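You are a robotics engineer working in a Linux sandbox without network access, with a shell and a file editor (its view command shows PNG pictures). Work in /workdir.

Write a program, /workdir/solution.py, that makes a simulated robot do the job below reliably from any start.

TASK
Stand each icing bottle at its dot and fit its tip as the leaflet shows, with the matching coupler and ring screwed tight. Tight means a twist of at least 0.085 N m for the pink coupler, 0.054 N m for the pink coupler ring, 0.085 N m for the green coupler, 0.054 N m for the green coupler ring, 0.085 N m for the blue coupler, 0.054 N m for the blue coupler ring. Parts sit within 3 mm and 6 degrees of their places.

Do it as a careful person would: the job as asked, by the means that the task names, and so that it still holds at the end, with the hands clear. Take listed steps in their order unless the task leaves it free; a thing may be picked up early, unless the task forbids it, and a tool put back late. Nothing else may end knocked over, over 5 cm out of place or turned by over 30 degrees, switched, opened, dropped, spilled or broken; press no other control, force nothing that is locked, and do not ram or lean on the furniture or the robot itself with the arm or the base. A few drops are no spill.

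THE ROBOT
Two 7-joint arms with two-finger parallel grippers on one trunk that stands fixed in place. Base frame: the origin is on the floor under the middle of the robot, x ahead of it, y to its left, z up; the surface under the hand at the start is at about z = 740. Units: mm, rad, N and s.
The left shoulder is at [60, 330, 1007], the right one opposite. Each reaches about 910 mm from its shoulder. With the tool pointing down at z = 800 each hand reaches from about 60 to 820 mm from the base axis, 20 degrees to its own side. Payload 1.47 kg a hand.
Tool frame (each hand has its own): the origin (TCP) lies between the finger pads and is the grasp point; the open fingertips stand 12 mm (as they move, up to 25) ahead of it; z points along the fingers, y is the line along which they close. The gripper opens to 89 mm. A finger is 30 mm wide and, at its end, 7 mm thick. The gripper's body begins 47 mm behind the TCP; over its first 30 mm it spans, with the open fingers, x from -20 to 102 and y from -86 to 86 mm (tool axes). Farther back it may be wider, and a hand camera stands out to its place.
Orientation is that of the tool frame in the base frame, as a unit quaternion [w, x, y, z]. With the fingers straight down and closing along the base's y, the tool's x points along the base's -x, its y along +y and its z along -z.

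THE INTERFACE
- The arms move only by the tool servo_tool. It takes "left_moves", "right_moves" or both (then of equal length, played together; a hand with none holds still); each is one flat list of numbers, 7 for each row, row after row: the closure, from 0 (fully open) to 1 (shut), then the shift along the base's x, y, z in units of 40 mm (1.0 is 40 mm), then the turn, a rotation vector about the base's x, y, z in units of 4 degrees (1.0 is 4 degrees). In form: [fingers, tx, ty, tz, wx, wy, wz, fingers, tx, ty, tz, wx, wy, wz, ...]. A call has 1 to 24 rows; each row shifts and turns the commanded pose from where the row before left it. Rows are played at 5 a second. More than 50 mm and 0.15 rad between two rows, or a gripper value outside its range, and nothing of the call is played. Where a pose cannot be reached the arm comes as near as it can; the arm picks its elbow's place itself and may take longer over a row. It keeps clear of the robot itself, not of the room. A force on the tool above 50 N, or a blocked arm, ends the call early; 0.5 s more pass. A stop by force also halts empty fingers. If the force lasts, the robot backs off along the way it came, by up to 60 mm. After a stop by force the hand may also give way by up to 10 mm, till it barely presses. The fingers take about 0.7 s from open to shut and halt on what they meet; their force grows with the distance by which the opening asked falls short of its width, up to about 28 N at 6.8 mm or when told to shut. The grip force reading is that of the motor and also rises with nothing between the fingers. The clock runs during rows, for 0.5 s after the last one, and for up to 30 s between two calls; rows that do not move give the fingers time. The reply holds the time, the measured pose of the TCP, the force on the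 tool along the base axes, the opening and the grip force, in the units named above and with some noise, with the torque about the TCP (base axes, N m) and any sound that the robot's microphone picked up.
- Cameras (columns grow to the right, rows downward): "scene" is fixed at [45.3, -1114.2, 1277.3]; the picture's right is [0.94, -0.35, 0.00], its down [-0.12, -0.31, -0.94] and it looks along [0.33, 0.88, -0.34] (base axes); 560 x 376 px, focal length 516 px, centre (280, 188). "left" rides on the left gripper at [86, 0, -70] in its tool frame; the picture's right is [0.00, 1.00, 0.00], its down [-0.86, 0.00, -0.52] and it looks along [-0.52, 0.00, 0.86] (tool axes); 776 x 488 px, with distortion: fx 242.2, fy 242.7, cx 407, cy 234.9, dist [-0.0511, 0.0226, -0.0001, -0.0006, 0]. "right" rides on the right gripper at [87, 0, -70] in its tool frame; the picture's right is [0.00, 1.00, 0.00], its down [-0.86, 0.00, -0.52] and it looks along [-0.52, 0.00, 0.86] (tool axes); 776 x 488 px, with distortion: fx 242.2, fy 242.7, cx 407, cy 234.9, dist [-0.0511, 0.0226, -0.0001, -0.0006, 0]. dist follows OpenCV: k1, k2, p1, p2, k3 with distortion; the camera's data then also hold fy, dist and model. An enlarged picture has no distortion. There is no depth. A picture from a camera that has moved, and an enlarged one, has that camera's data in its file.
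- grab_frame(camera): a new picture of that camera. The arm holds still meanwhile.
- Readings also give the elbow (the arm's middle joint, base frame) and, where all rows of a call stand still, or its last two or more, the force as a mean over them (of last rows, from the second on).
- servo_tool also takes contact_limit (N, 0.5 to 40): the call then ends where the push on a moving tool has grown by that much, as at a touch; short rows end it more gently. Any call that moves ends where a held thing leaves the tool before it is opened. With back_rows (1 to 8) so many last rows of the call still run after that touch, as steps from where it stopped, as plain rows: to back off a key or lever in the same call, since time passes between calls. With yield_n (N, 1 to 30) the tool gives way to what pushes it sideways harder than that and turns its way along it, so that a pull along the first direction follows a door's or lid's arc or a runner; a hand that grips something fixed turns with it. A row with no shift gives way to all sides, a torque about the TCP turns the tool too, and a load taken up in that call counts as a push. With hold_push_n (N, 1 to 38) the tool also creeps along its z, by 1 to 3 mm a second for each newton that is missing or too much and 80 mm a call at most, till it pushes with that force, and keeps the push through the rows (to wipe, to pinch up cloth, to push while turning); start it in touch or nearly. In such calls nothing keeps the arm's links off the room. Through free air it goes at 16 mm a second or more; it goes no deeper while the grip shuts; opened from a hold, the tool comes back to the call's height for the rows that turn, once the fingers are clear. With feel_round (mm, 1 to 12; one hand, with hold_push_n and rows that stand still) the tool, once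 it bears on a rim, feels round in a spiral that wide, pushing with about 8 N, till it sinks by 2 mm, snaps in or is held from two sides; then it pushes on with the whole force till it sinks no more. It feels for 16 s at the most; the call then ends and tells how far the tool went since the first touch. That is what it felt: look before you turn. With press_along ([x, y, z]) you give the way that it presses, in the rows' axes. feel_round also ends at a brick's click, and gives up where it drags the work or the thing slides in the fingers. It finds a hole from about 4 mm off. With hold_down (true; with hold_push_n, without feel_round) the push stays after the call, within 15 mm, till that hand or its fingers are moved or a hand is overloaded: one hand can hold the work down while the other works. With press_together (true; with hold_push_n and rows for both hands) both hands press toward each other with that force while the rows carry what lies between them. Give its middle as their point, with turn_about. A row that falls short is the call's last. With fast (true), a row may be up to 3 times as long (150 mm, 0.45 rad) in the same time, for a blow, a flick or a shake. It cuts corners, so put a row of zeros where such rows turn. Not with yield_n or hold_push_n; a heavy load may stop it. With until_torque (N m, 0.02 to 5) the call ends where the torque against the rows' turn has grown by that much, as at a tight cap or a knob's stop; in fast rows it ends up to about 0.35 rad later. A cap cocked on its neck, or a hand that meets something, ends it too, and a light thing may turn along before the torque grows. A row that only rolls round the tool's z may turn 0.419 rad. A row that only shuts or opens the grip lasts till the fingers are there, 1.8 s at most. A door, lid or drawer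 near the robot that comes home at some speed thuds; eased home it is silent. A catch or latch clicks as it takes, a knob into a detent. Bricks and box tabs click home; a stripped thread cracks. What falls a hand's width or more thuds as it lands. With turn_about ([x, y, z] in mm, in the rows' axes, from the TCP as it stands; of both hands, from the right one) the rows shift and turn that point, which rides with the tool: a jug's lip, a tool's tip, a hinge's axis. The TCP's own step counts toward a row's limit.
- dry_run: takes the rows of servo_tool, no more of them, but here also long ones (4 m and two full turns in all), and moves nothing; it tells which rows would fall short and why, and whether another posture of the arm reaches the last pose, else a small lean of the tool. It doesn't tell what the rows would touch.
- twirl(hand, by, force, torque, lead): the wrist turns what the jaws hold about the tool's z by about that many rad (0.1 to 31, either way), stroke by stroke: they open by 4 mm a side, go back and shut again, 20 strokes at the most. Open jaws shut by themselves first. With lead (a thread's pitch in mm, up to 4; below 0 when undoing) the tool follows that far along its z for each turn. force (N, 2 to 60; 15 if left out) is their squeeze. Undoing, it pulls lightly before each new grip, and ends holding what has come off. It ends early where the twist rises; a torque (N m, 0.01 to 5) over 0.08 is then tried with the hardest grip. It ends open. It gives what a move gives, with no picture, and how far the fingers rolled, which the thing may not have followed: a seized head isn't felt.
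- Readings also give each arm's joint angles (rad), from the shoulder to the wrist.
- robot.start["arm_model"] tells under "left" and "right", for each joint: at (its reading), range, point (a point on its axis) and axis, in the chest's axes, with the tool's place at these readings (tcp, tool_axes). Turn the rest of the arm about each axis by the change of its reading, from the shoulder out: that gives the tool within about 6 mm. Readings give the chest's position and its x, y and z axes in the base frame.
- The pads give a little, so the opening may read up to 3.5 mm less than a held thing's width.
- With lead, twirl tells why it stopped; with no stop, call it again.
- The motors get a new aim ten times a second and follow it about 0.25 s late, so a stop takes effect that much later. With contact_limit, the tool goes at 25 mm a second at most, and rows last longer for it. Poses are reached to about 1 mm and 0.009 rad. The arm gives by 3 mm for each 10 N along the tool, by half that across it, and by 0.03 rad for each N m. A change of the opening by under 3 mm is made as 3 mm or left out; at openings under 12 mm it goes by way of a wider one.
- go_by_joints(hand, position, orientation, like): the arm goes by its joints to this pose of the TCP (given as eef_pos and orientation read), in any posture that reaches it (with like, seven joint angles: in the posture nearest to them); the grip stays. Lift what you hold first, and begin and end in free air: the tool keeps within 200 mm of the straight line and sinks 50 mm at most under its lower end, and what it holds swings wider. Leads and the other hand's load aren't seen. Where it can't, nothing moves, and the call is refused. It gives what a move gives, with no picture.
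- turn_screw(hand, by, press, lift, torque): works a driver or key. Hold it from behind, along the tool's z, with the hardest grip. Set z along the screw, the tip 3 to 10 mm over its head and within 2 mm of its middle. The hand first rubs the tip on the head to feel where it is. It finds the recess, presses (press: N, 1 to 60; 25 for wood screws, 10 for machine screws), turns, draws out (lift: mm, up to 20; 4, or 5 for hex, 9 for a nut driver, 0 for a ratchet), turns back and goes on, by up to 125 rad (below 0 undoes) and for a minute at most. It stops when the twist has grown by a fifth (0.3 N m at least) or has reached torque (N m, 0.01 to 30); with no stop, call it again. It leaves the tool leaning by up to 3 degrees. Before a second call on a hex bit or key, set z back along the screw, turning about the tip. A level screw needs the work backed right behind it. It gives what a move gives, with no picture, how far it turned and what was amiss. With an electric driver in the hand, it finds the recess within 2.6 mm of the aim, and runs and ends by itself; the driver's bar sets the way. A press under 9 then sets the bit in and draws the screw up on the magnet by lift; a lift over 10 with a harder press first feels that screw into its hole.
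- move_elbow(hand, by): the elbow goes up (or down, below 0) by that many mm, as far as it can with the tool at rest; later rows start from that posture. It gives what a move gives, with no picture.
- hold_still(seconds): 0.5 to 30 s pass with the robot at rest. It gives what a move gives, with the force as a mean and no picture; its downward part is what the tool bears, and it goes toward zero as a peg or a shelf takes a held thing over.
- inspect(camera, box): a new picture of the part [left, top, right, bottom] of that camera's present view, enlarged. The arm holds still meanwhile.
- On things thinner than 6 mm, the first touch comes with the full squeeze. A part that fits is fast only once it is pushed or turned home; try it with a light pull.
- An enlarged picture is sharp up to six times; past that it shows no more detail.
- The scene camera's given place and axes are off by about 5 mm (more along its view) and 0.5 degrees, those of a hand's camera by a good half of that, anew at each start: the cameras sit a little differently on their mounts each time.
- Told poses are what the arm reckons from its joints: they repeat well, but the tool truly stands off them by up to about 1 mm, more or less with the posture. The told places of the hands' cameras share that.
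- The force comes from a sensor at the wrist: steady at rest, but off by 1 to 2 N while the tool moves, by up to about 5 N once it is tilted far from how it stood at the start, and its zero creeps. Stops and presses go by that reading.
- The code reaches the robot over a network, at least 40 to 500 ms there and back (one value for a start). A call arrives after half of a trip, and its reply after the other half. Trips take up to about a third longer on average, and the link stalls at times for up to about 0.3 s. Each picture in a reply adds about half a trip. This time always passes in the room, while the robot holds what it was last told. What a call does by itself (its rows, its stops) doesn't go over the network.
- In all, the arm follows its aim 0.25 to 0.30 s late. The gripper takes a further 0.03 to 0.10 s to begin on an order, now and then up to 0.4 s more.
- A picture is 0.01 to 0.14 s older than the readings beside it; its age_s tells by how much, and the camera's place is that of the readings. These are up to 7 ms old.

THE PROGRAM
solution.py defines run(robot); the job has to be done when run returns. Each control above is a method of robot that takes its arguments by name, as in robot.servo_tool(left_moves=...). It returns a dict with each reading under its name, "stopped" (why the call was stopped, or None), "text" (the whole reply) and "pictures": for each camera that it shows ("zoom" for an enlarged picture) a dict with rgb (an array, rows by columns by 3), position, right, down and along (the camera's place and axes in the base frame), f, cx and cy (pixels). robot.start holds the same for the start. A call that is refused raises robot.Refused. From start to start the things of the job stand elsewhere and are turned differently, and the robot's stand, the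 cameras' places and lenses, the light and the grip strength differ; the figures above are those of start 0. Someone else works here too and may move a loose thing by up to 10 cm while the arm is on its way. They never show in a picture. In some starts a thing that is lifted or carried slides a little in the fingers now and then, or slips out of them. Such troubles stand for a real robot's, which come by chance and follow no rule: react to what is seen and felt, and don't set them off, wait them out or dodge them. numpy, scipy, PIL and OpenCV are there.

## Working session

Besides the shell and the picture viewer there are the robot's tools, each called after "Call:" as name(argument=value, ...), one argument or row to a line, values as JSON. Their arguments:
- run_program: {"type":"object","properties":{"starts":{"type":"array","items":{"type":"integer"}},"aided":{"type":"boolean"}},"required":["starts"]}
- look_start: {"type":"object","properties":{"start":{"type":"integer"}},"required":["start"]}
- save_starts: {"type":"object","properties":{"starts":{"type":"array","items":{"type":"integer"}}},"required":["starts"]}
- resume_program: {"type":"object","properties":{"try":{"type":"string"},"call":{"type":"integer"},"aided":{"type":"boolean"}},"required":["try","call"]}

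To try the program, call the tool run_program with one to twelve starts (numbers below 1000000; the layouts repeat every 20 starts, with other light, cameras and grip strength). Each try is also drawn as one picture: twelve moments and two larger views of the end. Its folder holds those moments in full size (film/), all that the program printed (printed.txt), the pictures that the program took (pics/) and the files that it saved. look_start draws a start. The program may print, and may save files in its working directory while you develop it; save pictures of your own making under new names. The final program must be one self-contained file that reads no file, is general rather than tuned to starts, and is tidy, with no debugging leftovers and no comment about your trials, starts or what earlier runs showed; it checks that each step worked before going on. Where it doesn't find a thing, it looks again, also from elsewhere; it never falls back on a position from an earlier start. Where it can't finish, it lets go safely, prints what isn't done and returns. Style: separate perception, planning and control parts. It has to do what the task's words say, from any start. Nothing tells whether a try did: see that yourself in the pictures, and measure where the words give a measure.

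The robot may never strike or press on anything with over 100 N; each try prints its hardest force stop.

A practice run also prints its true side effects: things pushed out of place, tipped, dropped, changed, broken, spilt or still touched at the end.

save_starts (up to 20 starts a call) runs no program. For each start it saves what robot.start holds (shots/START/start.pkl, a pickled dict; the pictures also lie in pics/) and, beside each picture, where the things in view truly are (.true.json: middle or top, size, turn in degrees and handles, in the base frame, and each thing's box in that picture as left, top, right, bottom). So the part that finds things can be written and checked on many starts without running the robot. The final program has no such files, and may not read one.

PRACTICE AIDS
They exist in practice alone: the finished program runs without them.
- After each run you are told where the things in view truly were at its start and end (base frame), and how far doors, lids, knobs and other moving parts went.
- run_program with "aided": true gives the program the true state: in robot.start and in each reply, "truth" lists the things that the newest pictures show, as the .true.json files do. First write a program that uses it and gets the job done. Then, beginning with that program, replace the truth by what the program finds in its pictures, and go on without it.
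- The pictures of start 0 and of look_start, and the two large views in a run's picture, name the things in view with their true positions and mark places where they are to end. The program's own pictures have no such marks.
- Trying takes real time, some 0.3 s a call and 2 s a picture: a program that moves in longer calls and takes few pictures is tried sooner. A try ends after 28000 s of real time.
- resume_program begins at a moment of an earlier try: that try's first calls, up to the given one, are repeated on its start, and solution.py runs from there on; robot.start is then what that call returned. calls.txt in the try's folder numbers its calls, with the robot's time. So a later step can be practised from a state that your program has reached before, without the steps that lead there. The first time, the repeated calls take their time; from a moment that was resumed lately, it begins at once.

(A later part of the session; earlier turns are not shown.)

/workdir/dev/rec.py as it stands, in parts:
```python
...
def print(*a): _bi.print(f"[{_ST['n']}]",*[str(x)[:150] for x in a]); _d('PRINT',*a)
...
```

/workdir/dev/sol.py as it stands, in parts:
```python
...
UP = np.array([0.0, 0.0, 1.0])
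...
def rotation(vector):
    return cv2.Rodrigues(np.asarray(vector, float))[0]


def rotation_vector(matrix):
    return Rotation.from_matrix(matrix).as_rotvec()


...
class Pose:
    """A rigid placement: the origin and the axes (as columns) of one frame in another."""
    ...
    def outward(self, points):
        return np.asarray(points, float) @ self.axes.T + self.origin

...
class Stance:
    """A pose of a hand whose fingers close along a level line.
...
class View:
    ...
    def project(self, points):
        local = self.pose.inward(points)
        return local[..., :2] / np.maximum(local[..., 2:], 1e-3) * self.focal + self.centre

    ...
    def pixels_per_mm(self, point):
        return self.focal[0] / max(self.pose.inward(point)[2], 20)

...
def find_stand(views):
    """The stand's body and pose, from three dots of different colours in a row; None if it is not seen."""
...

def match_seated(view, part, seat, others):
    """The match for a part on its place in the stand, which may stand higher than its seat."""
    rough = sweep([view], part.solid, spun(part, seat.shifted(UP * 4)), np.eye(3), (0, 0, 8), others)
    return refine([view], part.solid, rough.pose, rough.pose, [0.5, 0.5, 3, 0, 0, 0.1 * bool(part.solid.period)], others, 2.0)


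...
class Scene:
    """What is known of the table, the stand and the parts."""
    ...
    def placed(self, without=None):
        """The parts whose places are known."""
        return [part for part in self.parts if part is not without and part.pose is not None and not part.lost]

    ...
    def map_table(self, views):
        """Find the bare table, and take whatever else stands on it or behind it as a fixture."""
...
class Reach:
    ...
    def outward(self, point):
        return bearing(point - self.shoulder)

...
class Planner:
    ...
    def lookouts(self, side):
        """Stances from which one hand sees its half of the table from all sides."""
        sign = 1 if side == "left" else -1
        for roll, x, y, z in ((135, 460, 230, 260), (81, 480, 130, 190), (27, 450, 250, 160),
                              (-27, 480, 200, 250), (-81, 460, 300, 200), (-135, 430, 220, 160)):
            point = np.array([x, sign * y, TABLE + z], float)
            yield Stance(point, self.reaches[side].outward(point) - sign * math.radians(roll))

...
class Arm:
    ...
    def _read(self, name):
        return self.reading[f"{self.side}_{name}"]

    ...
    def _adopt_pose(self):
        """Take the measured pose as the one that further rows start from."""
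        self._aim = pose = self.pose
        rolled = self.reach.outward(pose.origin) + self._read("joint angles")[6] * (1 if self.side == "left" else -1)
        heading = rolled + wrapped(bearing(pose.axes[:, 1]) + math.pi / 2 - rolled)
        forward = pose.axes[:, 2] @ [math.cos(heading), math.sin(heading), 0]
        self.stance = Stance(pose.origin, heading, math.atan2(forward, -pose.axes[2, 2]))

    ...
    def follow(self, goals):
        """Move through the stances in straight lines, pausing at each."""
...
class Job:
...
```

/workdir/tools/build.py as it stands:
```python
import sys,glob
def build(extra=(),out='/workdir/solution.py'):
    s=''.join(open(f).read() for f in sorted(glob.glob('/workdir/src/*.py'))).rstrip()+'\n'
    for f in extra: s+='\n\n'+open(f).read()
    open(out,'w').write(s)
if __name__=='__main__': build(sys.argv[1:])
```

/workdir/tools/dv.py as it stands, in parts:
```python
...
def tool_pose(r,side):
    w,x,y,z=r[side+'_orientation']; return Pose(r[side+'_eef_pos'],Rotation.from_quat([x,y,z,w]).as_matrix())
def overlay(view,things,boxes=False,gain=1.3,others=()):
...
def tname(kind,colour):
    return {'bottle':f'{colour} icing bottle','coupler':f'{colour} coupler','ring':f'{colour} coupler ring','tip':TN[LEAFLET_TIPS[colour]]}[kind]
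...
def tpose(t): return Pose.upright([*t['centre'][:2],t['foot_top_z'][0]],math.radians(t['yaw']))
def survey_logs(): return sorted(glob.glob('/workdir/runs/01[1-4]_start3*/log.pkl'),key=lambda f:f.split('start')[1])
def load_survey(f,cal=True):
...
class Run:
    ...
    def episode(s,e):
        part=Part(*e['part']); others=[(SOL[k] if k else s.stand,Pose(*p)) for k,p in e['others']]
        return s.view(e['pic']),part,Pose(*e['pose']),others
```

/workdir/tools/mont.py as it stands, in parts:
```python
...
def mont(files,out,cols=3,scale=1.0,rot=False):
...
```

```bash
cd /workdir; cat tools/mont.py; cat > dev/t11.py <<'E'
import sys; sys.path.insert(0,'/workdir/tools')
from dv import *
ims=[]
for d,pic in [('016_start1',51),('016_start1',60),('016_start2',46),('016_start6',55)]:
    R=Run('runs/'+d); e=[e for e in R.episodes if e['pic']==pic and e['f']=='match_held'][0]
    v,part,pose,others=R.episode(e)
    c=v.project(pose.outward(UP*15)).astype(int)
    def crop(im): return cv2.getRectSubPix(im,(300,300),(float(c[0]),float(c[1])))
    ims+=[crop(overlay(v,[])),crop(overlay(v,[(part.solid,pose)])),crop(overlay(v,[(part.solid,Pose(*e['result']))]))]
    print(v.size,v.focal,v.pixels_per_mm(pose.origin))
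im=np.vstack([np.hstack(ims[i:i+3]) for i in range(0,len(ims),3)])
cv2.imwrite('view/a.png',im[...,::-1])
E
python dev/t11.py
```

```text
import sys
from PIL import Image
def mont(files,out,cols=3,scale=1.0,rot=False):
    ims=[Image.open(f).convert('RGB') if isinstance(f,str) else Image.fromarray(f) for f in files]
    if rot: ims=[i.rotate(180) for i in ims]
    w=max(i.width for i in ims); h=max(i.height for i in ims)
    rows=(len(ims)+cols-1)//cols
    M=Image.new('RGB',(w*cols,h*rows))
    for k,i in enumerate(ims): M.paste(i,((k%cols)*w,(k//cols)*h))
    if scale!=1: M=M.resize((int(M.width*scale),int(M.height*scale)),Image.LANCZOS)
    M.save(out)
if __name__=='__main__':
    mont(sys.argv[4:],sys.argv[1],int(sys.argv[2]),float(sys.argv[3]))
[776 487] [410.3 410.3] 3.1593920566497253
[776 487] [688.1 688.1] 5.320355783359324
[776 487] [789.9 789.9] 5.751023901152039
[776 487] [691.5 691.5] 5.389529033178989
```

View /workdir/view/a.png

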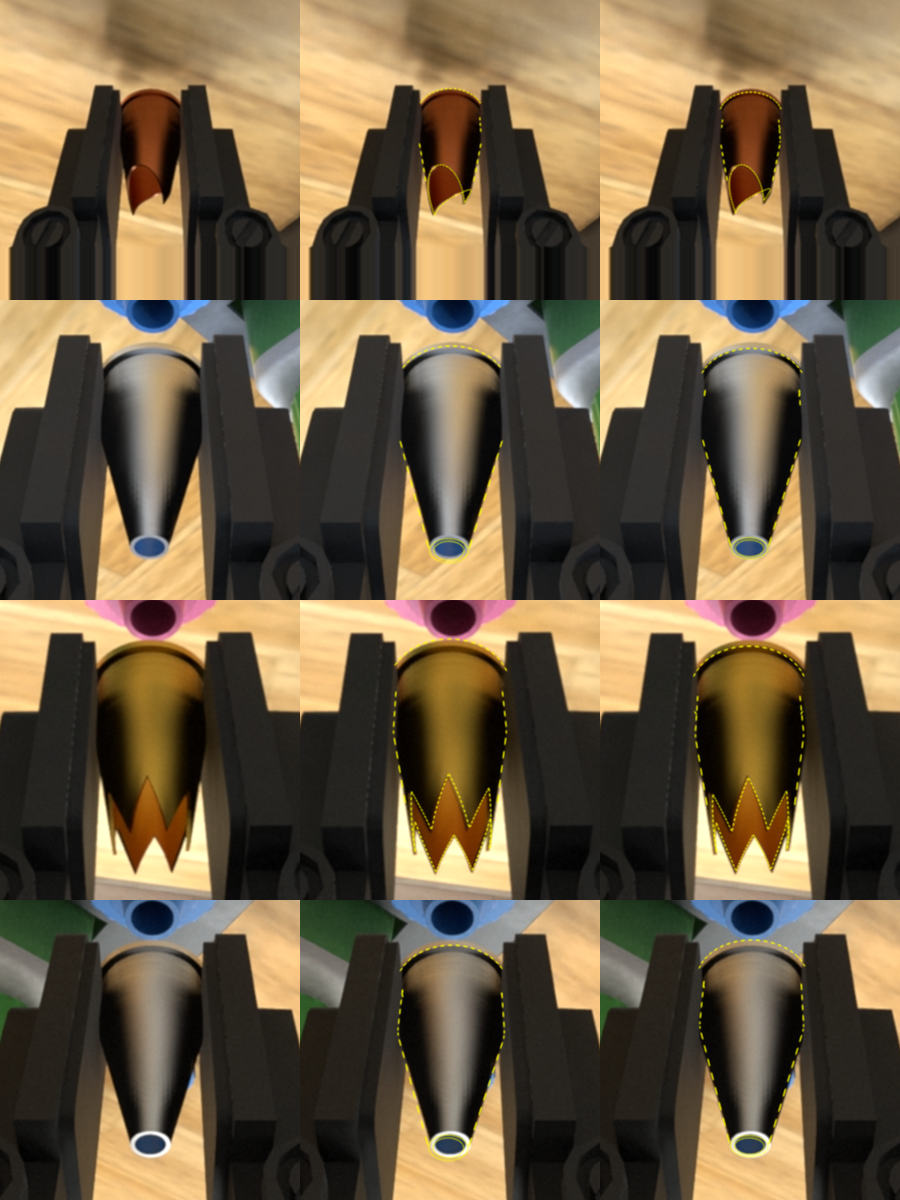

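```bash
cd /workdir; cat > dev/t12.py <<'E'
import sys; sys.path.insert(0,'/workdir/tools')
from dv import *
d,a,b,h=sys.argv[1],int(sys.argv[2]),int(sys.argv[3]),sys.argv[4]
L=pickle.load(open(d+'/log.pkl','rb')); n=0
np.set_printoptions(precision=1)
for name,k,e in L['log']:
    if isinstance(e,str): continue
    n+=1
    if a<=n<=b and 'left_eef_pos' in e and (h+'_moves' in k or k.get('hand')==h):
        P=tool_pose(e,h)
        print(n,name[:6],P.origin.round(0),f'h{math.degrees(P.yaw):.0f}','elb',np.round(e[h+'_elbow']),'q',np.round(e[h+'_joint angles'],1),(e['stopped'] or '')[:20])
E
python dev/t12.py runs/016_start1 0 36 left; python dev/t12.py runs/016_start2 336 400 left; python dev/t12.py runs/016_start3 250 320 left; grep -n "choose" runs/016_start5/detail.txt | head -4;  python dev/stats.py 'runs/016_start5' | head -5
```

```text
16 servo_ [ 460.  230. 1000.] h-149 elb [  60.  362. 1303.] q [ 0.7 -0.2 -0.5  2.2 -0.1  1.2 -2.3] 
18 servo_ [480. 130. 929.] h-107 elb [ 114.  302. 1298.] q [ 0.8  0.  -0.3  2.1  0.   1.  -1.4] 
20 servo_ [450. 249. 900.] h-39 elb [  72.  345. 1304.] q [ 0.6 -0.2 -0.4  2.4 -0.1  0.9 -0.4] 
22 servo_ [480. 200. 990.] h10 elb [  80.  333. 1304.] q [ 0.6 -0.1 -0.2  2.1 -0.   1.2  0.5] 
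24 servo_ [460. 300. 940.] h77 elb [  56.  350. 1304.] q [ 0.4 -0.2 -0.3  2.3 -0.1  1.   1.5] 
26 servo_ [430. 220. 899.] h118 elb [  60.  337. 1305.] q [ 0.4 -0.2 -0.1  2.4 -0.   0.9  2.4] 
28 servo_ [388. 373. 998.] h8 elb [ -35.  410. 1277.] q [ 0.5 -0.6 -0.5  2.4 -0.3  1.3  0.3] stopped in row 17 (l
30 servo_ [422.  32. 892.] h16 elb [ 119.  279. 1294.] q [ 0.8  0.1 -0.1  2.2  0.   0.9  1. ] 
34 servo_ [422.  33. 863.] h16 elb [ 129.  270. 1290.] q [ 0.8  0.1 -0.1  2.2  0.   0.8  1. ] 
35 servo_ [422.  32. 812.] h16 elb [ 146.  247. 1280.] q [ 0.8  0.2 -0.1  2.2  0.1  0.7  0.9] 
36 servo_ [422.  32. 809.] h16 elb [ 148.  246. 1279.] q [ 0.8  0.2 -0.1  2.2  0.1  0.7  0.9] 
364 servo_ [459. 232. 999.] h-149 elb [  51.  337. 1304.] q [ 0.3 -0.2 -0.1  2.2 -0.   1.2 -2.3] 
366 servo_ [479. 131. 930.] h-107 elb [ 113.  305. 1299.] q [ 0.4  0.   0.1  2.1 -0.   1.  -1.4] 
368 servo_ [448. 252. 899.] h-39 elb [  68.  329. 1305.] q [ 0.2 -0.2 -0.   2.4  0.   0.9 -0.5] 
371 servo_ [479. 202. 990.] h9 elb [  76.  322. 1304.] q [ 0.2 -0.1  0.1  2.1  0.   1.2  0.4] 
373 servo_ [459. 302. 939.] h76 elb [  53.  327. 1305.] q [ 0.  -0.2  0.1  2.3  0.   1.   1.4] 
376 servo_ [429. 222. 899.] h118 elb [  51.  317. 1304.] q [ 0.  -0.2  0.3  2.5  0.1  0.9  2.3] 
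378 servo_ [312. 246. 937.] h25 elb [ -85.  365. 1265.] q [ 0.3 -0.7  0.1  2.7  0.   1.1  0.7] stopped in row 15 (l
379 servo_ [256. 255. 990.] h71 elb [-162.  334. 1205.] q [ 0.1 -1.   0.2  2.7  0.2  1.4  1.4] 
381 servo_ [258. 258. 991.] h36 elb [-156.  360. 1210.] q [ 0.2 -1.   0.1  2.7  0.1  1.4  0.9] stopped in row 7 (le
382 servo_ [283. 258. 993.] h16 elb [-134.  360. 1231.] q [ 0.2 -0.9  0.1  2.7  0.1  1.4  0.5] stopped in row 5 (le
383 servo_ [480. 130. 930.] h-107 elb [ 113.  304. 1299.] q [ 0.6  0.  -0.1  2.1  0.   1.  -1.4] 
385 servo_ [450. 251. 901.] h-39 elb [  69.  336. 1304.] q [ 0.4 -0.2 -0.2  2.4 -0.   0.9 -0.4] 
388 servo_ [480. 201. 991.] h10 elb [  78.  326. 1304.] q [ 0.4 -0.1 -0.1  2.1 -0.   1.2  0.5] 
390 servo_ [460. 301. 940.] h76 elb [  55.  336. 1305.] q [ 0.2 -0.2 -0.1  2.3 -0.   1.   1.4] 
392 servo_ [430. 221. 900.] h118 elb [  55.  325. 1305.] q [ 0.2 -0.2  0.1  2.4  0.   0.9  2.3] 
394 servo_ [398. 314. 985.] h23 elb [ -20.  361. 1292.] q [ 0.3 -0.5 -0.2  2.4 -0.1  1.2  0.5] stopped in row 15 (l
395 servo_ [ 388.  336. 1004.] h-0 elb [ -33.  366. 1288.] q [ 0.3 -0.5 -0.2  2.4 -0.1  1.3  0.1] stopped in row 6 (le
396 servo_ [ 390.  340. 1010.] h0 elb [ -35.  367. 1287.] q [ 0.3 -0.5 -0.2  2.4 -0.1  1.3  0.1] 
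276 servo_ [459. 231. 999.] h-149 elb [  48.  322. 1304.] q [ 0.1 -0.2  0.2  2.2  0.   1.2 -2.4] 
278 servo_ [479. 131. 929.] h-107 elb [ 115.  306. 1298.] q [ 0.1  0.   0.3  2.1 -0.   1.  -1.4] 
281 servo_ [449. 251. 898.] h-39 elb [  67.  319. 1304.] q [-0.  -0.2  0.2  2.4  0.   0.9 -0.5] 
284 servo_ [480. 201. 989.] h10 elb [  74.  314. 1304.] q [-0.  -0.1  0.3  2.1  0.   1.2  0.4] 
286 servo_ [460. 301. 938.] h76 elb [  52.  310. 1304.] q [-0.3 -0.2  0.3  2.3  0.1  1.   1.3] 
289 servo_ [429. 221. 898.] h118 elb [  48.  299. 1303.] q [-0.3 -0.2  0.5  2.5  0.1  0.9  2.2] 
292 servo_ [219. 199. 949.] h-26 elb [-141.  425. 1205.] q [ 0.5 -1.   0.2  2.8  0.1  1.3  0.1] stopped in row 22 (l
293 servo_ [185. 192. 990.] h44 elb [-199.  352. 1153.] q [ 0.2 -1.2  0.4  2.7  0.4  1.6  1.1] 
295 servo_ [188. 194. 991.] h-18 elb [-166.  422. 1178.] q [ 0.4 -1.1  0.2  2.7  0.2  1.5  0.2] stopped in row 11 (l
296 servo_ [ 460.  230. 1000.] h-149 elb [  61.  370. 1302.] q [ 0.9 -0.3 -0.6  2.2 -0.1  1.2 -2.2] 
298 servo_ [480. 129. 930.] h-106 elb [ 113.  301. 1298.] q [ 0.9  0.  -0.4  2.1  0.   1.  -1.4] 
301 servo_ [450. 250. 900.] h-39 elb [  74.  355. 1303.] q [ 0.8 -0.2 -0.5  2.4 -0.1  0.9 -0.4] 
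304 servo_ [481. 200. 990.] h10 elb [  83.  337. 1304.] q [ 0.7 -0.1 -0.4  2.1 -0.1  1.2  0.5] 
306 servo_ [460. 300. 940.] h77 elb [  57.  354. 1304.] q [ 0.5 -0.2 -0.4  2.3 -0.1  1.   1.5] 
309 servo_ [430. 220. 899.] h118 elb [  61.  340. 1304.] q [ 0.5 -0.2 -0.2  2.4 -0.   0.9  2.4] 
311 servo_ [392. 354. 982.] h24 elb [ -23.  415. 1280.] q [ 0.6 -0.6 -0.5  2.4 -0.3  1.2  0.6] stopped in row 15 (l
312 servo_ [391. 363. 988.] h18 elb [ -30.  422. 1276.] q [ 0.6 -0.6 -0.6  2.4 -0.3  1.2  0.5] stopped in row 3 (le
313 servo_ [386. 371. 988.] h11 elb [ -31.  412. 1278.] q [ 0.5 -0.6 -0.5  2.4 -0.3  1.3  0.4] stopped in row 3 (le
314 servo_ [ 384.  386. 1007.] h-0 elb [ -39.  410. 1276.] q [ 0.5 -0.6 -0.5  2.4 -0.3  1.3  0.1] stopped in row 4 (le
315 servo_ [ 385.  390. 1010.] h0 elb [ -40.  410. 1276.] q [ 0.5 -0.6 -0.5  2.4 -0.3  1.3  0.1] 
316 move_e [ 385.  391. 1009.] h0 elb [ -40.  390. 1281.] q [ 0.4 -0.6 -0.4  2.4 -0.2  1.3  0. ] 
2:[28 41s] choose pink bottle left [734.5 302.2 808.4] h55 t0 o62 -> [612.   38.8 814.4] h62 t0 home=True c13.0 cpu 0.0
4:[32 56s] choose pink bottle left [733.3 302.6 808.4] h55 t0 o62 -> [612.   38.8 814.4] h62 t0 home=True c12.5 cpu 0.0
9:[47 80s] choose green bottle left [778.5 383.  808.6] h49 t15 o62 -> [572.1 -38.7 814.6] h63 t15 home=True c15.4 cpu 0.0
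12:[51 83s] choose green bottle left [775.  384.2 808.6] h-31 t15 o62 -> [573.4 -36.1 814.6] h-117 t15 home=True c15.5 cpu 0.0
runs/016_start5
   [62] slide green icing bottle [-1.5  0.1  4.4] tilt 0->2 z841 
   [331] slide gold star tip [ 0.1  0.7 -5.6] tilt 0->0 z870 touch
   [331] slide pink coupler [-0.8  0.9 -5.6] tilt 0->0 z846 touch
   [375] slide copper leaf tip [-1.7 -0.9 -3.7] tilt 0->0 z870 touch
```

```bash
cd /workdir; cat dev/t9.py; cat > dev/t13.py <<'E'
import sys; sys.path.insert(0,'/workdir/tools')
from dv import *
np.set_printoptions(precision=1)
for f in survey_logs():
    S,cams,V,T=load_survey(f); views=V['right']+V['left']
    sc=Scene(); sc.stand,sc.stand_pose=find_stand(views)
    for p in sc.parts:
        t=T.get(tname(p.step,p.colour)); p.pose=tpose(t) if t else None
    sc.map_table(views)
    L=pickle.load(open(f,'rb'))[1]
    ey=max(e['reply']['left_elbow'][1] for e in L if e['side']=='left')
    P=np.array([p.middle for p in sc.placed()]); r=np.hypot(P[:,0]-60,P[:,1]-330)
    print(f[-11:-8],'wall',sc.wall,'start',np.round(S['left_eef_pos']),np.round(S['left_elbow']),np.round(S['left_joint angles'][:3],1),'ey',round(ey),'stand',sc.stand_pose.origin[:2].round(),round(math.degrees(sc.stand_pose.yaw)),'ymax',P[:,1].max().round(),'rmin',r.min().round(),P[r.argmin(),:2].round())
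E
python dev/t13.py
```

```text
import sys; sys.path.insert(0,'/workdir/tools')
from dv import *
def st(s): return f'h{math.degrees(s.heading):.0f}t{math.degrees(s.tilt):.0f}'
for f in survey_logs()[int(sys.argv[1])::2]:
    S,cams,V,T=load_survey(f); out=[]; A=V['left']+V['right']; t0=time.time()
    sc=Scene(); sc.stand,sc.stand_pose=find_stand(A)
    for p in sc.parts:
        m=find_part(A,p,sc,sc.stand_pose.origin,560); tp=tpose(T[tname(p.step,p.colour)])
        if m is None: out.append(p.name+' MISSING'); p.pose=tp; continue
        d=flat_distance(m.pose.origin,tp.origin); p.pose=m.pose if d<3 else tp
        if d>3 or m.paint<.6: out.append(f"{p.name} {d:.0f}:{m.edges*100:.0f},{m.paint*100:.0f}")
    sc.map_table(A); t1=time.time()
    R={s:Reach(np.array(S['chest position'])+S['arm_model'][s]['point'][0]) for s in cams}
    P=Planner(sc,R); stances={s:P.parking(s) for s in R}; busy='left'
    for p in sc.parts:
        plan=next(P.transfers(p,stances,busy),None)
        if not plan: out.append(p.name+' NOPLAN'); continue
        busy=plan.side; hold=plan.grasp.pose.inverse()@p.pose
        try:
            r0=P.route(busy,stances[busy],plan.grasp.shifted(UP*70),plan.opening)
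            r=P.route(busy,plan.grasp,plan.setting.shifted(UP*(plan.berth.lead_in+22)),p.kind.width,p,hold)
        except Trouble as e: out.append('NOROUTE'); 
        stances[busy]=plan.setting.shifted(UP*50)
        p.pose=sc.seat(p); p.mounted=True
        tw=P.twirling(p,busy,plan.setting)[0] if p.kind.pitch else busy
        out.append(f"{busy[0]}{math.degrees(plan.grasp.tilt):.0f}{'' if plan.berth.home else 'RELAY'}{'' if tw==busy else '>'}{'^' if len(r)>3 else ''}{'n' if plan.opening-p.kind.width<15 else ''}:{plan.cost:.0f}")
    print(f[-11:-8],' '.join(out),round(t1-t0,1),round(time.time()-t1,1),flush=True)
300 wall 680.0 start [ 386.  255. 1064.] [  67.  526. 1231.] [ 1.4 -0.8 -0.8] ey 454 stand [465.  36.] -171 ymax 526.0 rmin 260.0 [306. 414.]
301 wall 530.0 start [ 382.   86. 1084.] [  43.  344. 1304.] [ 0.7 -0.3 -0. ] ey 345 stand [ 471. -123.] -9 ymax 312.0 rmin 268.0 [321. 271.]
302 wall 480.0 start [ 376.  110. 1069.] [  34.  366. 1301.] [ 0.8 -0.3 -0.1] ey 353 stand [ 659. -125.] 86 ymax 217.0 rmin 465.0 [452.  80.]
303 wall 540.0 start [ 383.   82. 1056.] [  47.  346. 1304.] [ 0.7 -0.2 -0.1] ey 348 stand [ 538. -102.] -88 ymax 347.0 rmin 355.0 [415. 347.]
304 wall 680.0 start [ 394.  244. 1050.] [  70.  515. 1240.] [ 1.4 -0.8 -0.8] ey 357 stand [535.  84.] 101 ymax 501.0 rmin 362.0 [417. 388.]
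305 wall 580.0 start [ 360.  156. 1089.] [  32.  425. 1288.] [ 1.1 -0.5 -0.4] ey 374 stand [564. -32.] -118 ymax 394.0 rmin 430.0 [485. 394.]
306 wall 530.0 start [ 381.   90. 1089.] [  50.  357. 1303.] [ 0.9 -0.3 -0.2] ey 356 stand [ 485. -130.] 0 ymax 334.0 rmin 294.0 [318. 190.]
307 wall 580.0 start [ 458.  228. 1033.] [  75.  418. 1291.] [ 1.3 -0.4 -0.9] ey 377 stand [492. -29.] -125 ymax 359.0 rmin 368.0 [416. 235.]
308 wall 480.0 start [ 388.   53. 1088.] [  61.  325. 1305.] [ 0.6 -0.2  0.1] ey 342 stand [ 420. -177.] -98 ymax 221.0 rmin 352.0 [353. 135.]
309 wall 480.0 start [ 450.  108. 1023.] [  80.  317. 1304.] [ 0.5 -0.1  0. ] ey 337 stand [ 446. -134.] -120 ymax 251.0 rmin 322.0 [341. 173.]
310 wall 580.0 start [ 410.  216. 1029.] [  17.  382. 1297.] [ 0.7 -0.4 -0.3] ey 351 stand [434. -73.] -91 ymax 358.0 rmin 259.0 [317. 358.]
311 wall 530.0 start [ 443.  133. 1058.] [  73.  347. 1304.] [ 0.9 -0.2 -0.4] ey 364 stand [442. -61.] 14 ymax 406.0 rmin 268.0 [316. 250.]
312 wall 680.0 start [ 404.  227. 1098.] [  35.  432. 1286.] [ 1.1 -0.5 -0.6] ey 380 stand [561.  18.] -34 ymax 402.0 rmin 429.0 [487. 371.]
313 wall 680.0 start [ 398.  236. 1054.] [  74.  507. 1246.] [ 1.4 -0.7 -0.8] ey 403 stand [433.  51.] 52 ymax 501.0 rmin 300.0 [356. 283.]
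314 wall 480.0 start [ 388.   55. 1098.] [  61.  327. 1305.] [ 0.6 -0.2  0. ] ey 342 stand [ 501. -118.] 18 ymax 215.0 rmin 384.0 [426. 215.]
315 wall 680.0 start [ 404.  382. 1098.] [  33.  188. 1267.] [-1.2 -0.6  0.7] ey 310 stand [516.  70.] -90 ymax 502.0 rmin 311.0 [366. 273.]
316 wall 630.0 start [ 388.  252. 1074.] [  27.  471. 1267.] [ 1.1 -0.6 -0.6] ey 362 stand [550.  28.] -14 ymax 420.0 rmin 355.0 [415. 340.]
317 wall 480.0 start [ 454.   90. 1001.] [  92.  309. 1302.] [ 0.5 -0.   0.1] ey 337 stand [ 498. -136.] -90 ymax 242.0 rmin 255.0 [299. 242.]
318 wall 530.0 start [ 447.  122. 1037.] [  75.  331. 1304.] [ 0.7 -0.1 -0.2] ey 351 stand [497. -82.] -90 ymax 324.0 rmin 460.0 [503. 207.]
319 wall 680.0 start [ 388.  252. 1095.] [  54.  499. 1252.] [ 1.3 -0.7 -0.7] ey 364 stand [591.  61.] 97 ymax 533.0 rmin 371.0 [427. 383.]
```

```bash
cd /workdir; python dev/t12.py runs/016_start4 26 200 left | awk 'NR%4==0' | head -30; python dev/t12.py runs/016_start6 26 330 left | awk 'NR%5==0' | head -30; python - <<'E'
import pickle
L=pickle.load(open('/workdir/runs/016_start2/log.pkl','rb'))
print(L['start']['arm_model']['left'])
E
```

```text
34 servo_ [742. 316. 808.] h90 elb [ 325.  295. 1138.] q [ 0.2  0.9 -0.3  1.1  0.3  1.1  1.5] 
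38 servo_ [742. 316. 808.] h90 elb [ 325.  295. 1138.] q [ 0.2  0.9 -0.3  1.1  0.3  1.1  1.5] 
44 servo_ [541.  -3. 848.] h11 elb [ 217.  224. 1237.] q [ 0.6  0.5  0.   1.7 -0.   0.9  0.8] 
48 servo_ [541.  -3. 814.] h11 elb [ 227.  218. 1227.] q [ 0.6  0.6  0.   1.7 -0.   0.9  0.8] 
57 servo_ [496. 502. 863.] h-18 elb [ 150.  352. 1290.] q [-0.1  0.1 -0.3  2.2  0.1  0.8 -0.7] 
61 servo_ [496. 501. 808.] h-18 elb [ 181.  355. 1278.] q [-0.1  0.3 -0.3  2.2  0.1  0.7 -0.8] 
67 servo_ [524.  80. 849.] h-79 elb [ 190.  267. 1267.] q [ 0.4  0.3  0.1  2.  -0.   0.8 -0.9] 
71 servo_ [523.  81. 877.] h-79 elb [ 180.  273. 1273.] q [ 0.4  0.3  0.1  2.  -0.   0.9 -0.9] 
80 servo_ [619. 276. 810.] h-26 elb [ 244.  298. 1239.] q [ 0.2  0.5 -0.1  1.8  0.1  0.8 -0.4] 
84 servo_ [620. 276. 809.] h-26 elb [ 245.  298. 1238.] q [ 0.2  0.5 -0.1  1.8  0.1  0.8 -0.4] 
90 servo_ [508. 164. 852.] h-79 elb [ 159.  297. 1286.] q [ 0.3  0.2  0.1  2.2 -0.   0.8 -1. ] 
94 servo_ [508. 164. 817.] h-79 elb [ 178.  292. 1278.] q [ 0.3  0.3  0.1  2.2 -0.   0.7 -1. ] 
103 servo_ [418. 209. 806.] h11 elb [ 110.  313. 1300.] q [0.2 0.  0.1 2.6 0.  0.6 0.5] 
107 servo_ [419. 208. 767.] h11 elb [ 144.  305. 1291.] q [ 0.2  0.1  0.1  2.6 -0.   0.4  0.5] 
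113 servo_ [541.  -2. 891.] h10 elb [ 215.  247. 1247.] q [ 0.4  0.5  0.2  1.7 -0.1  1.   0.9] 
117 servo_ [540.  -3. 872.] h10 elb [ 220.  244. 1243.] q [ 0.4  0.5  0.2  1.7 -0.1  1.   0.9] 
121 twirl [540.  -2. 858.] h-127 elb [ 246.  273. 1232.] q [ 0.2  0.6  0.5  1.7 -0.3  1.  -1.4] the twist at the wri
130 servo_ [498. 286. 771.] h-51 elb [ 188.  337. 1276.] q [-0.2  0.3  0.2  2.4 -0.1  0.5 -0.7] 
134 servo_ [498. 287. 767.] h-51 elb [ 190.  337. 1275.] q [-0.2  0.3  0.2  2.4 -0.1  0.5 -0.7] 
140 servo_ [525.  80. 872.] h-43 elb [ 194.  293. 1270.] q [ 0.1  0.3  0.4  2.  -0.2  0.9 -0.1] 
144 servo_ [524.  80. 863.] h-43 elb [ 197.  292. 1268.] q [ 0.1  0.3  0.4  2.  -0.2  0.9 -0.1] stopped in row 7 (le
148 servo_ [525.  81. 864.] h-43 elb [ 196.  293. 1269.] q [ 0.1  0.3  0.4  2.  -0.2  0.9 -0.2] 
154 servo_ [417. 389. 835.] h-51 elb [  75.  328. 1304.] q [-0.3 -0.1  0.1  2.6  0.   0.7 -1.1] 
161 servo_ [417. 388. 767.] h-51 elb [ 134.  345. 1295.] q [-0.3  0.1  0.1  2.6 -0.   0.4 -1. ] 
166 servo_ [507. 164. 889.] h-50 elb [ 145.  311. 1292.] q [ 0.   0.1  0.4  2.1 -0.1  0.9 -0.5] 
171 servo_ [507. 164. 870.] h-50 elb [ 155.  311. 1289.] q [ 0.   0.2  0.4  2.2 -0.1  0.8 -0.5] 
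175 servo_ [506. 164. 865.] h-50 elb [ 157.  311. 1288.] q [ 0.   0.2  0.4  2.2 -0.1  0.8 -0.5] 
179 twirl [508. 165. 857.] h-14 elb [ 158.  304. 1287.] q [ 0.2  0.2  0.2  2.2 -0.   0.8  0.1] the twist at the wri
35 servo_ [673. 180. 809.] h62 elb [ 287.  279. 1193.] q [ 0.2  0.7  0.   1.5 -0.   0.9  1.3] 
41 servo_ [ 402. -121.  866.] h-0 elb [ 189.  217. 1250.] q [ 0.6  0.4  0.4  1.8 -0.2  0.9  1. ] 
47 servo_ [ 403. -120.  815.] h-1 elb [ 204.  204. 1235.] q [ 0.6  0.5  0.3  1.8 -0.2  0.8  1.1] stopped in row 8 (le
57 servo_ [542. 275. 812.] h-3 elb [ 191.  320. 1274.] q [ 0.1  0.3  0.1  2.2 -0.   0.7  0.1] 
64 servo_ [ 487. -120.  849.] h-0 elb [ 230.  196. 1212.] q [ 0.6  0.6  0.3  1.5 -0.2  1.   0.9] 
69 servo_ [ 487. -120.  814.] h-0 elb [ 237.  190. 1201.] q [ 0.6  0.7  0.3  1.5 -0.2  0.9  0.9] 
154 servo_ [432. 335. 805.] h0 elb [ 108.  331. 1301.] q [ 0.1 -0.  -0.1  2.6  0.   0.6 -0. ] 
159 servo_ [433. 335. 767.] h0 elb [ 144.  327. 1293.] q [ 0.1  0.1 -0.1  2.6  0.   0.4 -0. ] 
166 servo_ [ 573. -121.  870.] h-11 elb [ 263.  170. 1155.] q [ 0.6  0.9  0.2  1.  -0.1  1.2  0.6] 
171 servo_ [ 572. -121.  865.] h-11 elb [ 263.  170. 1155.] q [ 0.6  0.9  0.2  1.1 -0.1  1.2  0.6] 
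{'at': [0.71663, -0.12846, -0.20263, 1.9792, -0.02688, 1.28875, -2.61834], 'range': [[-3.05433, 3.05433], [-2.02458, 2.05949], [-3.05433, 3.05433], [-0.05236, 3.15905], [-3.05433, 3.05433], [-1.65806, 3.10669], [-3.05433, 3.05433]], 'point': [[60.0, 330.0, 0.0], [60.0, 330.0, 0.0], [31.7, 354.6, 290.6], [77.1, 329.1, 297.2], [381.8, 155.8, 276.1], [381.8, 155.8, 276.1], [447.6, 117.8, 179.1]], 'axis': [[0.0, 0.0, -1.0], [0.6569, 0.754, 0.0], [0.0966, -0.0841, -0.9918], [0.493, 0.8696, -0.0258], [-0.8319, 0.4799, 0.2787], [0.4997, 0.8662, 0.0001], [0.0003, -0.0003, 1.0]], 'slides': [False, False, False, False, False, False, False], 'tcp': [447.5, 117.9, 29.3], 'tool_axes': [[-1.0, 0.0, 0.0003], [0.0, 1.0, 0.0003], [-0.0003, 0.0003, -1.0]]}
```

```bash
cd /workdir; cat > dev/exp1.py <<'E'
np.set_printoptions(suppress=True,precision=2,linewidth=200)
def run(robot):
    job=Job(robot); arm=job.arms['left']
    def show(t): print(t,arm.pose.origin.round(0),np.round(arm._read('elbow')),np.round(arm._read('joint angles'),2),round(arm.reading['time'],1))
    def straighten():
        q=list(arm._read('joint angles')); like=[-arm.reach.outward(arm.pose.origin),q[1],0,q[3],0,q[5],q[6]]
        try: arm.reading=robot.go_by_joints(hand='left',position=arm._read('eef_pos'),orientation=arm._read('orientation'),like=like)
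        except robot.Refused as e: print('refused',e)
        arm._adopt_pose(); show('straight')
    show('start')
    for s in job.planner.lookouts('left'):
        arm.follow([s]); show('look')
    straighten(); print(arm.reading['text'][:300])
    for p,h in (([430,300,1000],0),([400,340,1010],0),([400,340,1010],-2),([400,340,1010],0),([700,200,900],0),([700,200,900],2),([700,200,900],-2),([500,-100,900],0),([400,340,1010],0)):
        try: arm.follow([Stance(np.array(p,float),h)])
        except Trouble as e: print(e)
        show('moved'); straighten()
E
python tools/build.py dev/exp1.py
```

```text
(no output)
```

Call:
run_program(
  starts=[2],
)

```text
start 2: the program ran to its end; ended at 64 s after 26 calls; force stops 0; side effects: pressed on wallx+ with the arm or base; picture: runs/017_start2/film.png
truly, at the start (base frame, mm): icing bottle stand middle [658.0, -124.0, 758.0], turned 86.0 degrees; pink icing bottle middle [820.0, 121.0, 787.0], turned -137.0 degrees; gold star tip middle [604.0, -521.0, 757.0], turned 136.0 degrees; green icing bottle middle [783.0, 217.0, 787.0], turned 26.0 degrees; copper leaf tip middle [705.0, -338.0, 757.0], turned -114.0 degrees; blue icing bottle middle [704.0, 96.0, 787.0], turned 33.0 degrees; steel round tip middle [646.0, -465.0, 757.0], turned -16.0 degrees; pink coupler middle [533.0, -40.0, 757.0], turned -149.0 degrees; pink coupler ring middle [516.0, -268.0, 746.0], turned 119.0 degrees; green coupler middle [452.0, 80.0, 757.0], turned 84.0 degrees; green coupler ring middle [583.0, -426.0, 746.0], turned -105.0 degrees; blue coupler middle [618.0, 103.0, 757.0], turned 159.0 degrees; blue coupler ring middle [633.0, -311.0, 746.0], turned 174.0 degrees
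truly, at the end (base frame, mm): icing bottle stand middle [658.0, -124.0, 758.0], turned 86.0 degrees; pink icing bottle middle [820.0, 121.0, 787.0], turned -137.0 degrees; gold star tip middle [604.0, -521.0, 757.0], turned 136.0 degrees; green icing bottle middle [783.0, 217.0, 787.0], turned 26.0 degrees; copper leaf tip middle [705.0, -338.0, 757.0], turned -114.0 degrees; blue icing bottle middle [704.0, 96.0, 787.0], turned 33.0 degrees; steel round tip middle [646.0, -465.0, 757.0], turned -16.0 degrees; pink coupler middle [533.0, -40.0, 757.0], turned -149.0 degrees; pink coupler ring middle [516.0, -268.0, 746.0], turned 119.0 degrees; green coupler middle [452.0, 80.0, 757.0], turned 84.0 degrees; green coupler ring middle [583.0, -426.0, 746.0], turned -105.0 degrees; blue coupler middle [618.0, 103.0, 757.0], turned 159.0 degrees; blue coupler ring middle [633.0, -311.0, 746.0], turned 174.0 degrees
460. 300. 939.] [  55.  338. 1305.] [ 0.21 -0.2  -0.13  2.33 -0.03  1.    1.44] 12.8
look [430. 221. 899.] [  56.  327. 1305.] [ 0.22 -0.19  0.07  2.45  0.01  0.88  2.35] 15.3
straight [430. 220. 899.] [  57.  331. 1305.] [ 0.29 -0.19 -0.    2.45 -0.    0.88  2.36] 16.2
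time: 16.2
left_eef_pos: [430.1, 220.4, 898.7]
left_orientation: [0.0, 0.512, 0.859, 0.001]
left_wrist_force: [-0.1, -0.1, 0.0]
left_torque: [0.01, -0.01, 0.01]
left_width: 88.8
left_finger_force: 0.0
left_joint angles: [0.29, -0.188, -0.002, 2.45, -0.003, 0.88, 2.358]
left_elbow: [56.8, 331.0, 1305
moved [430. 299. 999.] [  13.  375. 1298.] [ 0.48 -0.38 -0.35  2.3  -0.13  1.2   0.2 ] 20.5
straight [430. 299. 999.] [   8.  337. 1300.] [ 0.11 -0.35 -0.02  2.3  -0.    1.19  0.09] 21.8
moved [ 400.  339. 1010.] [ -24.  340. 1292.] [ 0.07 -0.47 -0.08  2.36 -0.04  1.25  0.01] 23.2
straight [ 400.  339. 1010.] [ -24.  332. 1293.] [ 0.   -0.46 -0.02  2.36 -0.02  1.25 -0.01] 24.2
stopped in row 15 (left hand): the arm was blocked (forearm on something outside); the commanded pose is now the measured one
moved [ 401.  340. 1010.] [ -25.  362. 1290.] [ 0.23 -0.48 -0.22  2.36 -0.11  1.25 -1.59] 29.8
straight [ 400.  340. 1010.] [ -25.  337. 1292.] [ 0.05 -0.47 -0.06  2.36 -0.03  1.25 -1.66] 30.8
moved [ 401.  340. 1010.] [ -23.  296. 1291.] [-0.27 -0.48  0.2   2.36  0.1   1.25 -0.12] 34.5
straight [ 401.  340. 1010.] [ -24.  321. 1292.] [-0.08 -0.47  0.04  2.36  0.02  1.25 -0.05] 35.7
moved [700. 200. 900.] [ 288.  299. 1196.] [ 0.1   0.71  0.15  1.23 -0.1   1.21  0.25] 38.7
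straight [700. 200. 900.] [ 285.  289. 1197.] [ 0.17  0.7   0.04  1.23 -0.03  1.21  0.22] 39.7
moved [700. 200. 900.] [ 281.  255. 1192.] [ 0.39  0.73 -0.3   1.22  0.21  1.23  2.09] 44.0
straight [700. 200. 900.] [ 284.  277. 1195.] [ 0.25  0.71 -0.08  1.22  0.05  1.22  2.17] 45.1
moved [700. 200. 900.] [ 299.  343. 1184.] [-0.18  0.78  0.61  1.22 -0.44  1.26 -1.58] 53.0
straight [701. 201. 900.] [ 289.  301. 1195.] [ 0.09  0.71  0.17  1.22 -0.12  1.22 -1.74] 54.4
moved [ 500. -101.  901.] [ 201.  189. 1228.] [ 0.79  0.56 -0.02  1.47  0.01  1.12  0.77] 58.7
straight [ 500. -101.  900.] [ 201.  189. 1228.] [ 0.79  0.56 -0.02  1.47  0.01  1.12  0.77] 59.6
stopped in row 13 (left hand): the arm was blocked; the commanded pose is now the measured one
moved [412. 282. 995.] [   0.  374. 1295.] [ 0.44 -0.42 -0.27  2.35 -0.11  1.2   0.24] 62.8
straight [412. 282. 995.] [  -6.  344. 1297.] [ 0.18 -0.41 -0.04  2.36 -0.01  1.19  0.15] 64.0
```

```bash
cd /workdir
cat > dev/ik.py <<'E'
import sys; sys.path.insert(0,'/workdir/tools')
from dv import *
class Chain:
    def __init__(s,S,side):
        m=S['arm_model'][side]; s.at=np.array(m['at']); s.pt=np.array(m['point'])+S['chest position']; s.ax=np.array(m['axis']); s.tool=Pose(np.array(m['tcp'])+S['chest position'],np.array(m['tool_axes']).T)
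    def fk(s,q):
        T=Pose(); P=[];A=[]
        for i in range(7):
            P.append(T.outward(s.pt[i])); A.append(T.axes@s.ax[i]); R=rotation(s.ax[i]*(q[i]-s.at[i])); T=T@Pose(s.pt[i]-R@s.pt[i],R)
        return T@s.tool,np.array(P),np.array(A)
    def ik(s,q,goal,W=np.ones(7),pull=0,rest=None):
        q=np.array(q,float)
        for it in range(3):
            T,P,A=s.fk(q); J=np.vstack([np.cross(A,T.origin-P).T/1000,A.T]); e=np.r_[(goal.origin-T.origin)/1000,rotation_vector(goal.axes@T.axes.T)]
            Ji=np.diag(W)@J.T@np.linalg.inv(J@np.diag(W)@J.T+1e-6*np.eye(6)); q=q+Ji@e
            if pull and it==0: q=q+(np.eye(7)-Ji@J)@(pull*(rest-q))
        return q
if __name__=='__main__':
  for d in ('016_start2','016_start4'):
    L=pickle.load(open(f'runs/{d}/log.pkl','rb')); S=L['start']; C=Chain(S,'left'); last=S
    for name,k,e in L['log']:
        if isinstance(e,str) or 'left_eef_pos' not in e: continue
        if name=='servo_tool' and 'left_moves' in k and not e['stopped']:
            rows=np.array(k['left_moves']).reshape(-1,7); q=np.array(last['left_joint angles']); q0=q.copy(); T=C.fk(q)[0]
            if np.abs(rows[:,1:]).sum()>12:
                for r in rows:
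                    T=Pose(T.origin+r[1:4]*40,rotation(np.radians(r[4:]*4))@T.axes); q=C.ik(q,T)
                print(d,len(rows),q0[[0,2]],'->',np.round(e['left_joint angles'],2)[[0,2]],q[[0,2]],np.round(e['left_elbow']),C.fk(q)[1][3].round())
        last=e
E
python dev/ik.py | head -44
```

```text
016_start2 8 [ 0.56 -0.29] -> [ 0.6  -0.16] [ 0.6  -0.16] [ 114.  303. 1298.] [ 113.  303. 1299.]
016_start2 12 [ 0.6  -0.15] -> [ 0.43 -0.22] [ 0.45 -0.24] [  70.  338. 1304.] [  70.  339. 1305.]
016_start2 9 [ 0.43 -0.22] -> [ 0.4 -0.1] [ 0.41 -0.11] [  78.  328. 1304.] [  78.  328. 1304.]
016_start2 11 [ 0.41 -0.1 ] -> [ 0.21 -0.13] [ 0.22 -0.14] [  55.  338. 1305.] [  55.  339. 1305.]
016_start2 8 [ 0.21 -0.13] -> [0.22 0.07] [0.23 0.06] [  56.  327. 1305.] [  55.  328. 1305.]
016_start2 24 [0.22 0.07] -> [-0.1   0.58] [-0.13  0.65] [ 336.  328. 1119.] [ 337.  335. 1117.]
016_start2 22 [-0.09  0.54] -> [0.81 0.04] [0.81 0.04] [ 252.  126. 1108.] [ 252.  126. 1109.]
016_start2 15 [0.81 0.04] -> [ 0.32 -0.14] [ 0.31 -0.12] [ 281.  264. 1196.] [ 280.  267. 1197.]
016_start2 24 [ 0.35 -0.18] -> [0.13 0.78] [0.13 0.78] [ 320.  259. 1134.] [ 320.  258. 1133.]
016_start2 9 [0.12 0.75] -> [-0.05  0.49] [-0.06  0.51] [ 288.  317. 1197.] [ 289.  319. 1197.]
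016_start2 13 [-0.03  0.45] -> [0.12 0.61] [0.12 0.63] [ 313.  268. 1151.] [ 314.  269. 1149.]
016_start2 16 [0.12 0.64] -> [-0.46  0.35] [-0.49  0.37] [ -30.  265. 1283.] [ -30.  261. 1283.]
016_start2 23 [-0.18  0.12] -> [ 0.32 -0.07] [ 0.31 -0.06] [  51.  337. 1304.] [  51.  336. 1305.]
016_start2 8 [ 0.32 -0.07] -> [0.37 0.07] [0.37 0.07] [ 113.  305. 1299.] [ 114.  305. 1299.]
016_start2 12 [0.37 0.07] -> [ 0.21 -0.01] [ 0.22 -0.02] [  68.  329. 1305.] [  68.  329. 1305.]
016_start2 9 [ 0.21 -0.01] -> [0.19 0.1 ] [0.19 0.1 ] [  76.  322. 1304.] [  76.  322. 1304.]
016_start2 11 [0.19 0.1 ] -> [0.01 0.06] [0.01 0.05] [  53.  327. 1305.] [  53.  327. 1305.]
016_start2 8 [0.01 0.06] -> [0.02 0.26] [0.03 0.26] [  51.  317. 1304.] [  51.  317. 1304.]
016_start2 9 [0.26 0.06] -> [0.07 0.21] [0.08 0.2 ] [-162.  334. 1205.] [-161.  336. 1207.]
016_start2 19 [0.18 0.1 ] -> [ 0.55 -0.11] [ 0.58 -0.13] [ 113.  304. 1299.] [ 113.  304. 1299.]
016_start2 12 [ 0.55 -0.11] -> [ 0.38 -0.18] [ 0.4  -0.19] [  69.  336. 1304.] [  69.  337. 1305.]
016_start2 9 [ 0.38 -0.18] -> [ 0.36 -0.06] [ 0.37 -0.06] [  78.  326. 1304.] [  78.  327. 1304.]
016_start2 11 [ 0.36 -0.06] -> [ 0.17 -0.09] [ 0.18 -0.1 ] [  55.  336. 1305.] [  55.  336. 1305.]
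016_start2 8 [ 0.17 -0.09] -> [0.18 0.11] [0.19 0.1 ] [  55.  325. 1305.] [  55.  326. 1305.]
016_start4 8 [ 0.95 -0.64] -> [ 0.97 -0.53] [ 0.99 -0.55] [ 112.  301. 1299.] [ 112.  301. 1299.]
016_start4 12 [ 0.97 -0.53] -> [ 0.77 -0.55] [ 0.8  -0.59] [  74.  355. 1303.] [  75.  357. 1303.]
016_start4 9 [ 0.77 -0.55] -> [ 0.72 -0.4 ] [ 0.75 -0.43] [  81.  339. 1304.] [  82.  339. 1304.]
016_start4 11 [ 0.72 -0.41] -> [ 0.56 -0.46] [ 0.52 -0.43] [  57.  360. 1303.] [  55.  358. 1303.]
016_start4 8 [ 0.56 -0.46] -> [ 0.55 -0.25] [ 0.56 -0.27] [  62.  344. 1304.] [  61.  346. 1304.]
016_start4 12 [ 0.55 -0.25] -> [ 0.18 -0.3 ] [ 0.17 -0.28] [ 317.  300. 1155.] [ 317.  301. 1155.]
016_start4 21 [ 0.19 -0.28] -> [0.59 0.02] [0.6 0. ] [ 211.  228. 1242.] [ 211.  227. 1242.]
016_start4 17 [0.58 0.03] -> [-0.05 -0.33] [-0.03 -0.35] [ 134.  351. 1295.] [ 135.  350. 1294.]
016_start4 22 [-0.07 -0.3 ] -> [0.42 0.08] [0.4 0.1] [ 182.  271. 1272.] [ 184.  272. 1271.]
016_start4 9 [0.41 0.09] -> [ 0.22 -0.14] [ 0.23 -0.15] [ 214.  303. 1260.] [ 213.  302. 1261.]
016_start4 13 [ 0.2  -0.12] -> [0.28 0.07] [0.29 0.06] [ 150.  300. 1289.] [ 151.  299. 1289.]
016_start4 18 [0.28 0.08] -> [0.24 0.08] [0.25 0.08] [  87.  319. 1303.] [  86.  319. 1303.]
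016_start4 16 [0.15 0.56] -> [-0.17  0.27] [-0.19  0.29] [ 144.  330. 1293.] [ 145.  331. 1292.]
016_start4 12 [0.08 0.44] -> [-0.27  0.1 ] [-0.29  0.13] [  75.  328. 1304.] [  76.  328. 1304.]
016_start4 15 [0.15 0.2 ] -> [-0.26 -0.35] [-0.27 -0.35] [ -49.  319. 1284.] [ -49.  319. 1284.]
016_start4 14 [-0.58 -0.09] -> [-0.2   0.56] [-0.26  0.62] [ 114.  313. 1299.] [ 113.  313. 1299.]
016_start4 15 [-0.19  0.52] -> [-0.41  0.7 ] [-0.37  0.66] [  40.  285. 1301.] [  43.  289. 1301.]
016_start4 24 [-0.41  0.69] -> [-0.08  0.4 ] [-0.06  0.38] [  47.  309. 1304.] [  48.  310. 1304.]
016_start4 8 [-0.03  0.24] -> [0.03 0.41] [0.02 0.43] [ 115.  307. 1299.] [ 114.  308. 1299.]
016_start4 12 [0.03 0.41] -> [-0.11  0.3 ] [-0.12  0.31] [  65.  315. 1304.] [  66.  315. 1304.]
```

```bash
cd /workdir; cat > dev/t14.py <<'E'
import sys; sys.path.insert(0,'/workdir/tools')
from dv import *
# montage of seated episodes
ims=[]
for d in sorted(glob.glob('runs/016_*')):
    R=Run(d)
    for e in R.episodes:
        if e['f']=='match_seated' and (e['part'][0]==sys.argv[1]) and (len(sys.argv)<3 or e['part'][1]==sys.argv[2]):
            v,part,pose,others=R.episode(e)
            c=v.project(pose.outward(UP*10))
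            def crop(im): return cv2.getRectSubPix(im,(240,300),(float(c[0]),float(c[1])))
            a=crop(overlay(v,[(part.solid,pose)],others=others)); cv2.putText(a,'%.2f %.2f'%e['score'][:2],(5,20),0,.6,(255,0,0),2)
            ims.append(np.hstack([crop(overlay(v,[])),a]))
ims=ims[:9]
mont(ims,'view/a.png',3)
E
python dev/t14.py ring; cp view/a.png view/b.png; python dev/t14.py tip blue
```

```text
(no output)
```

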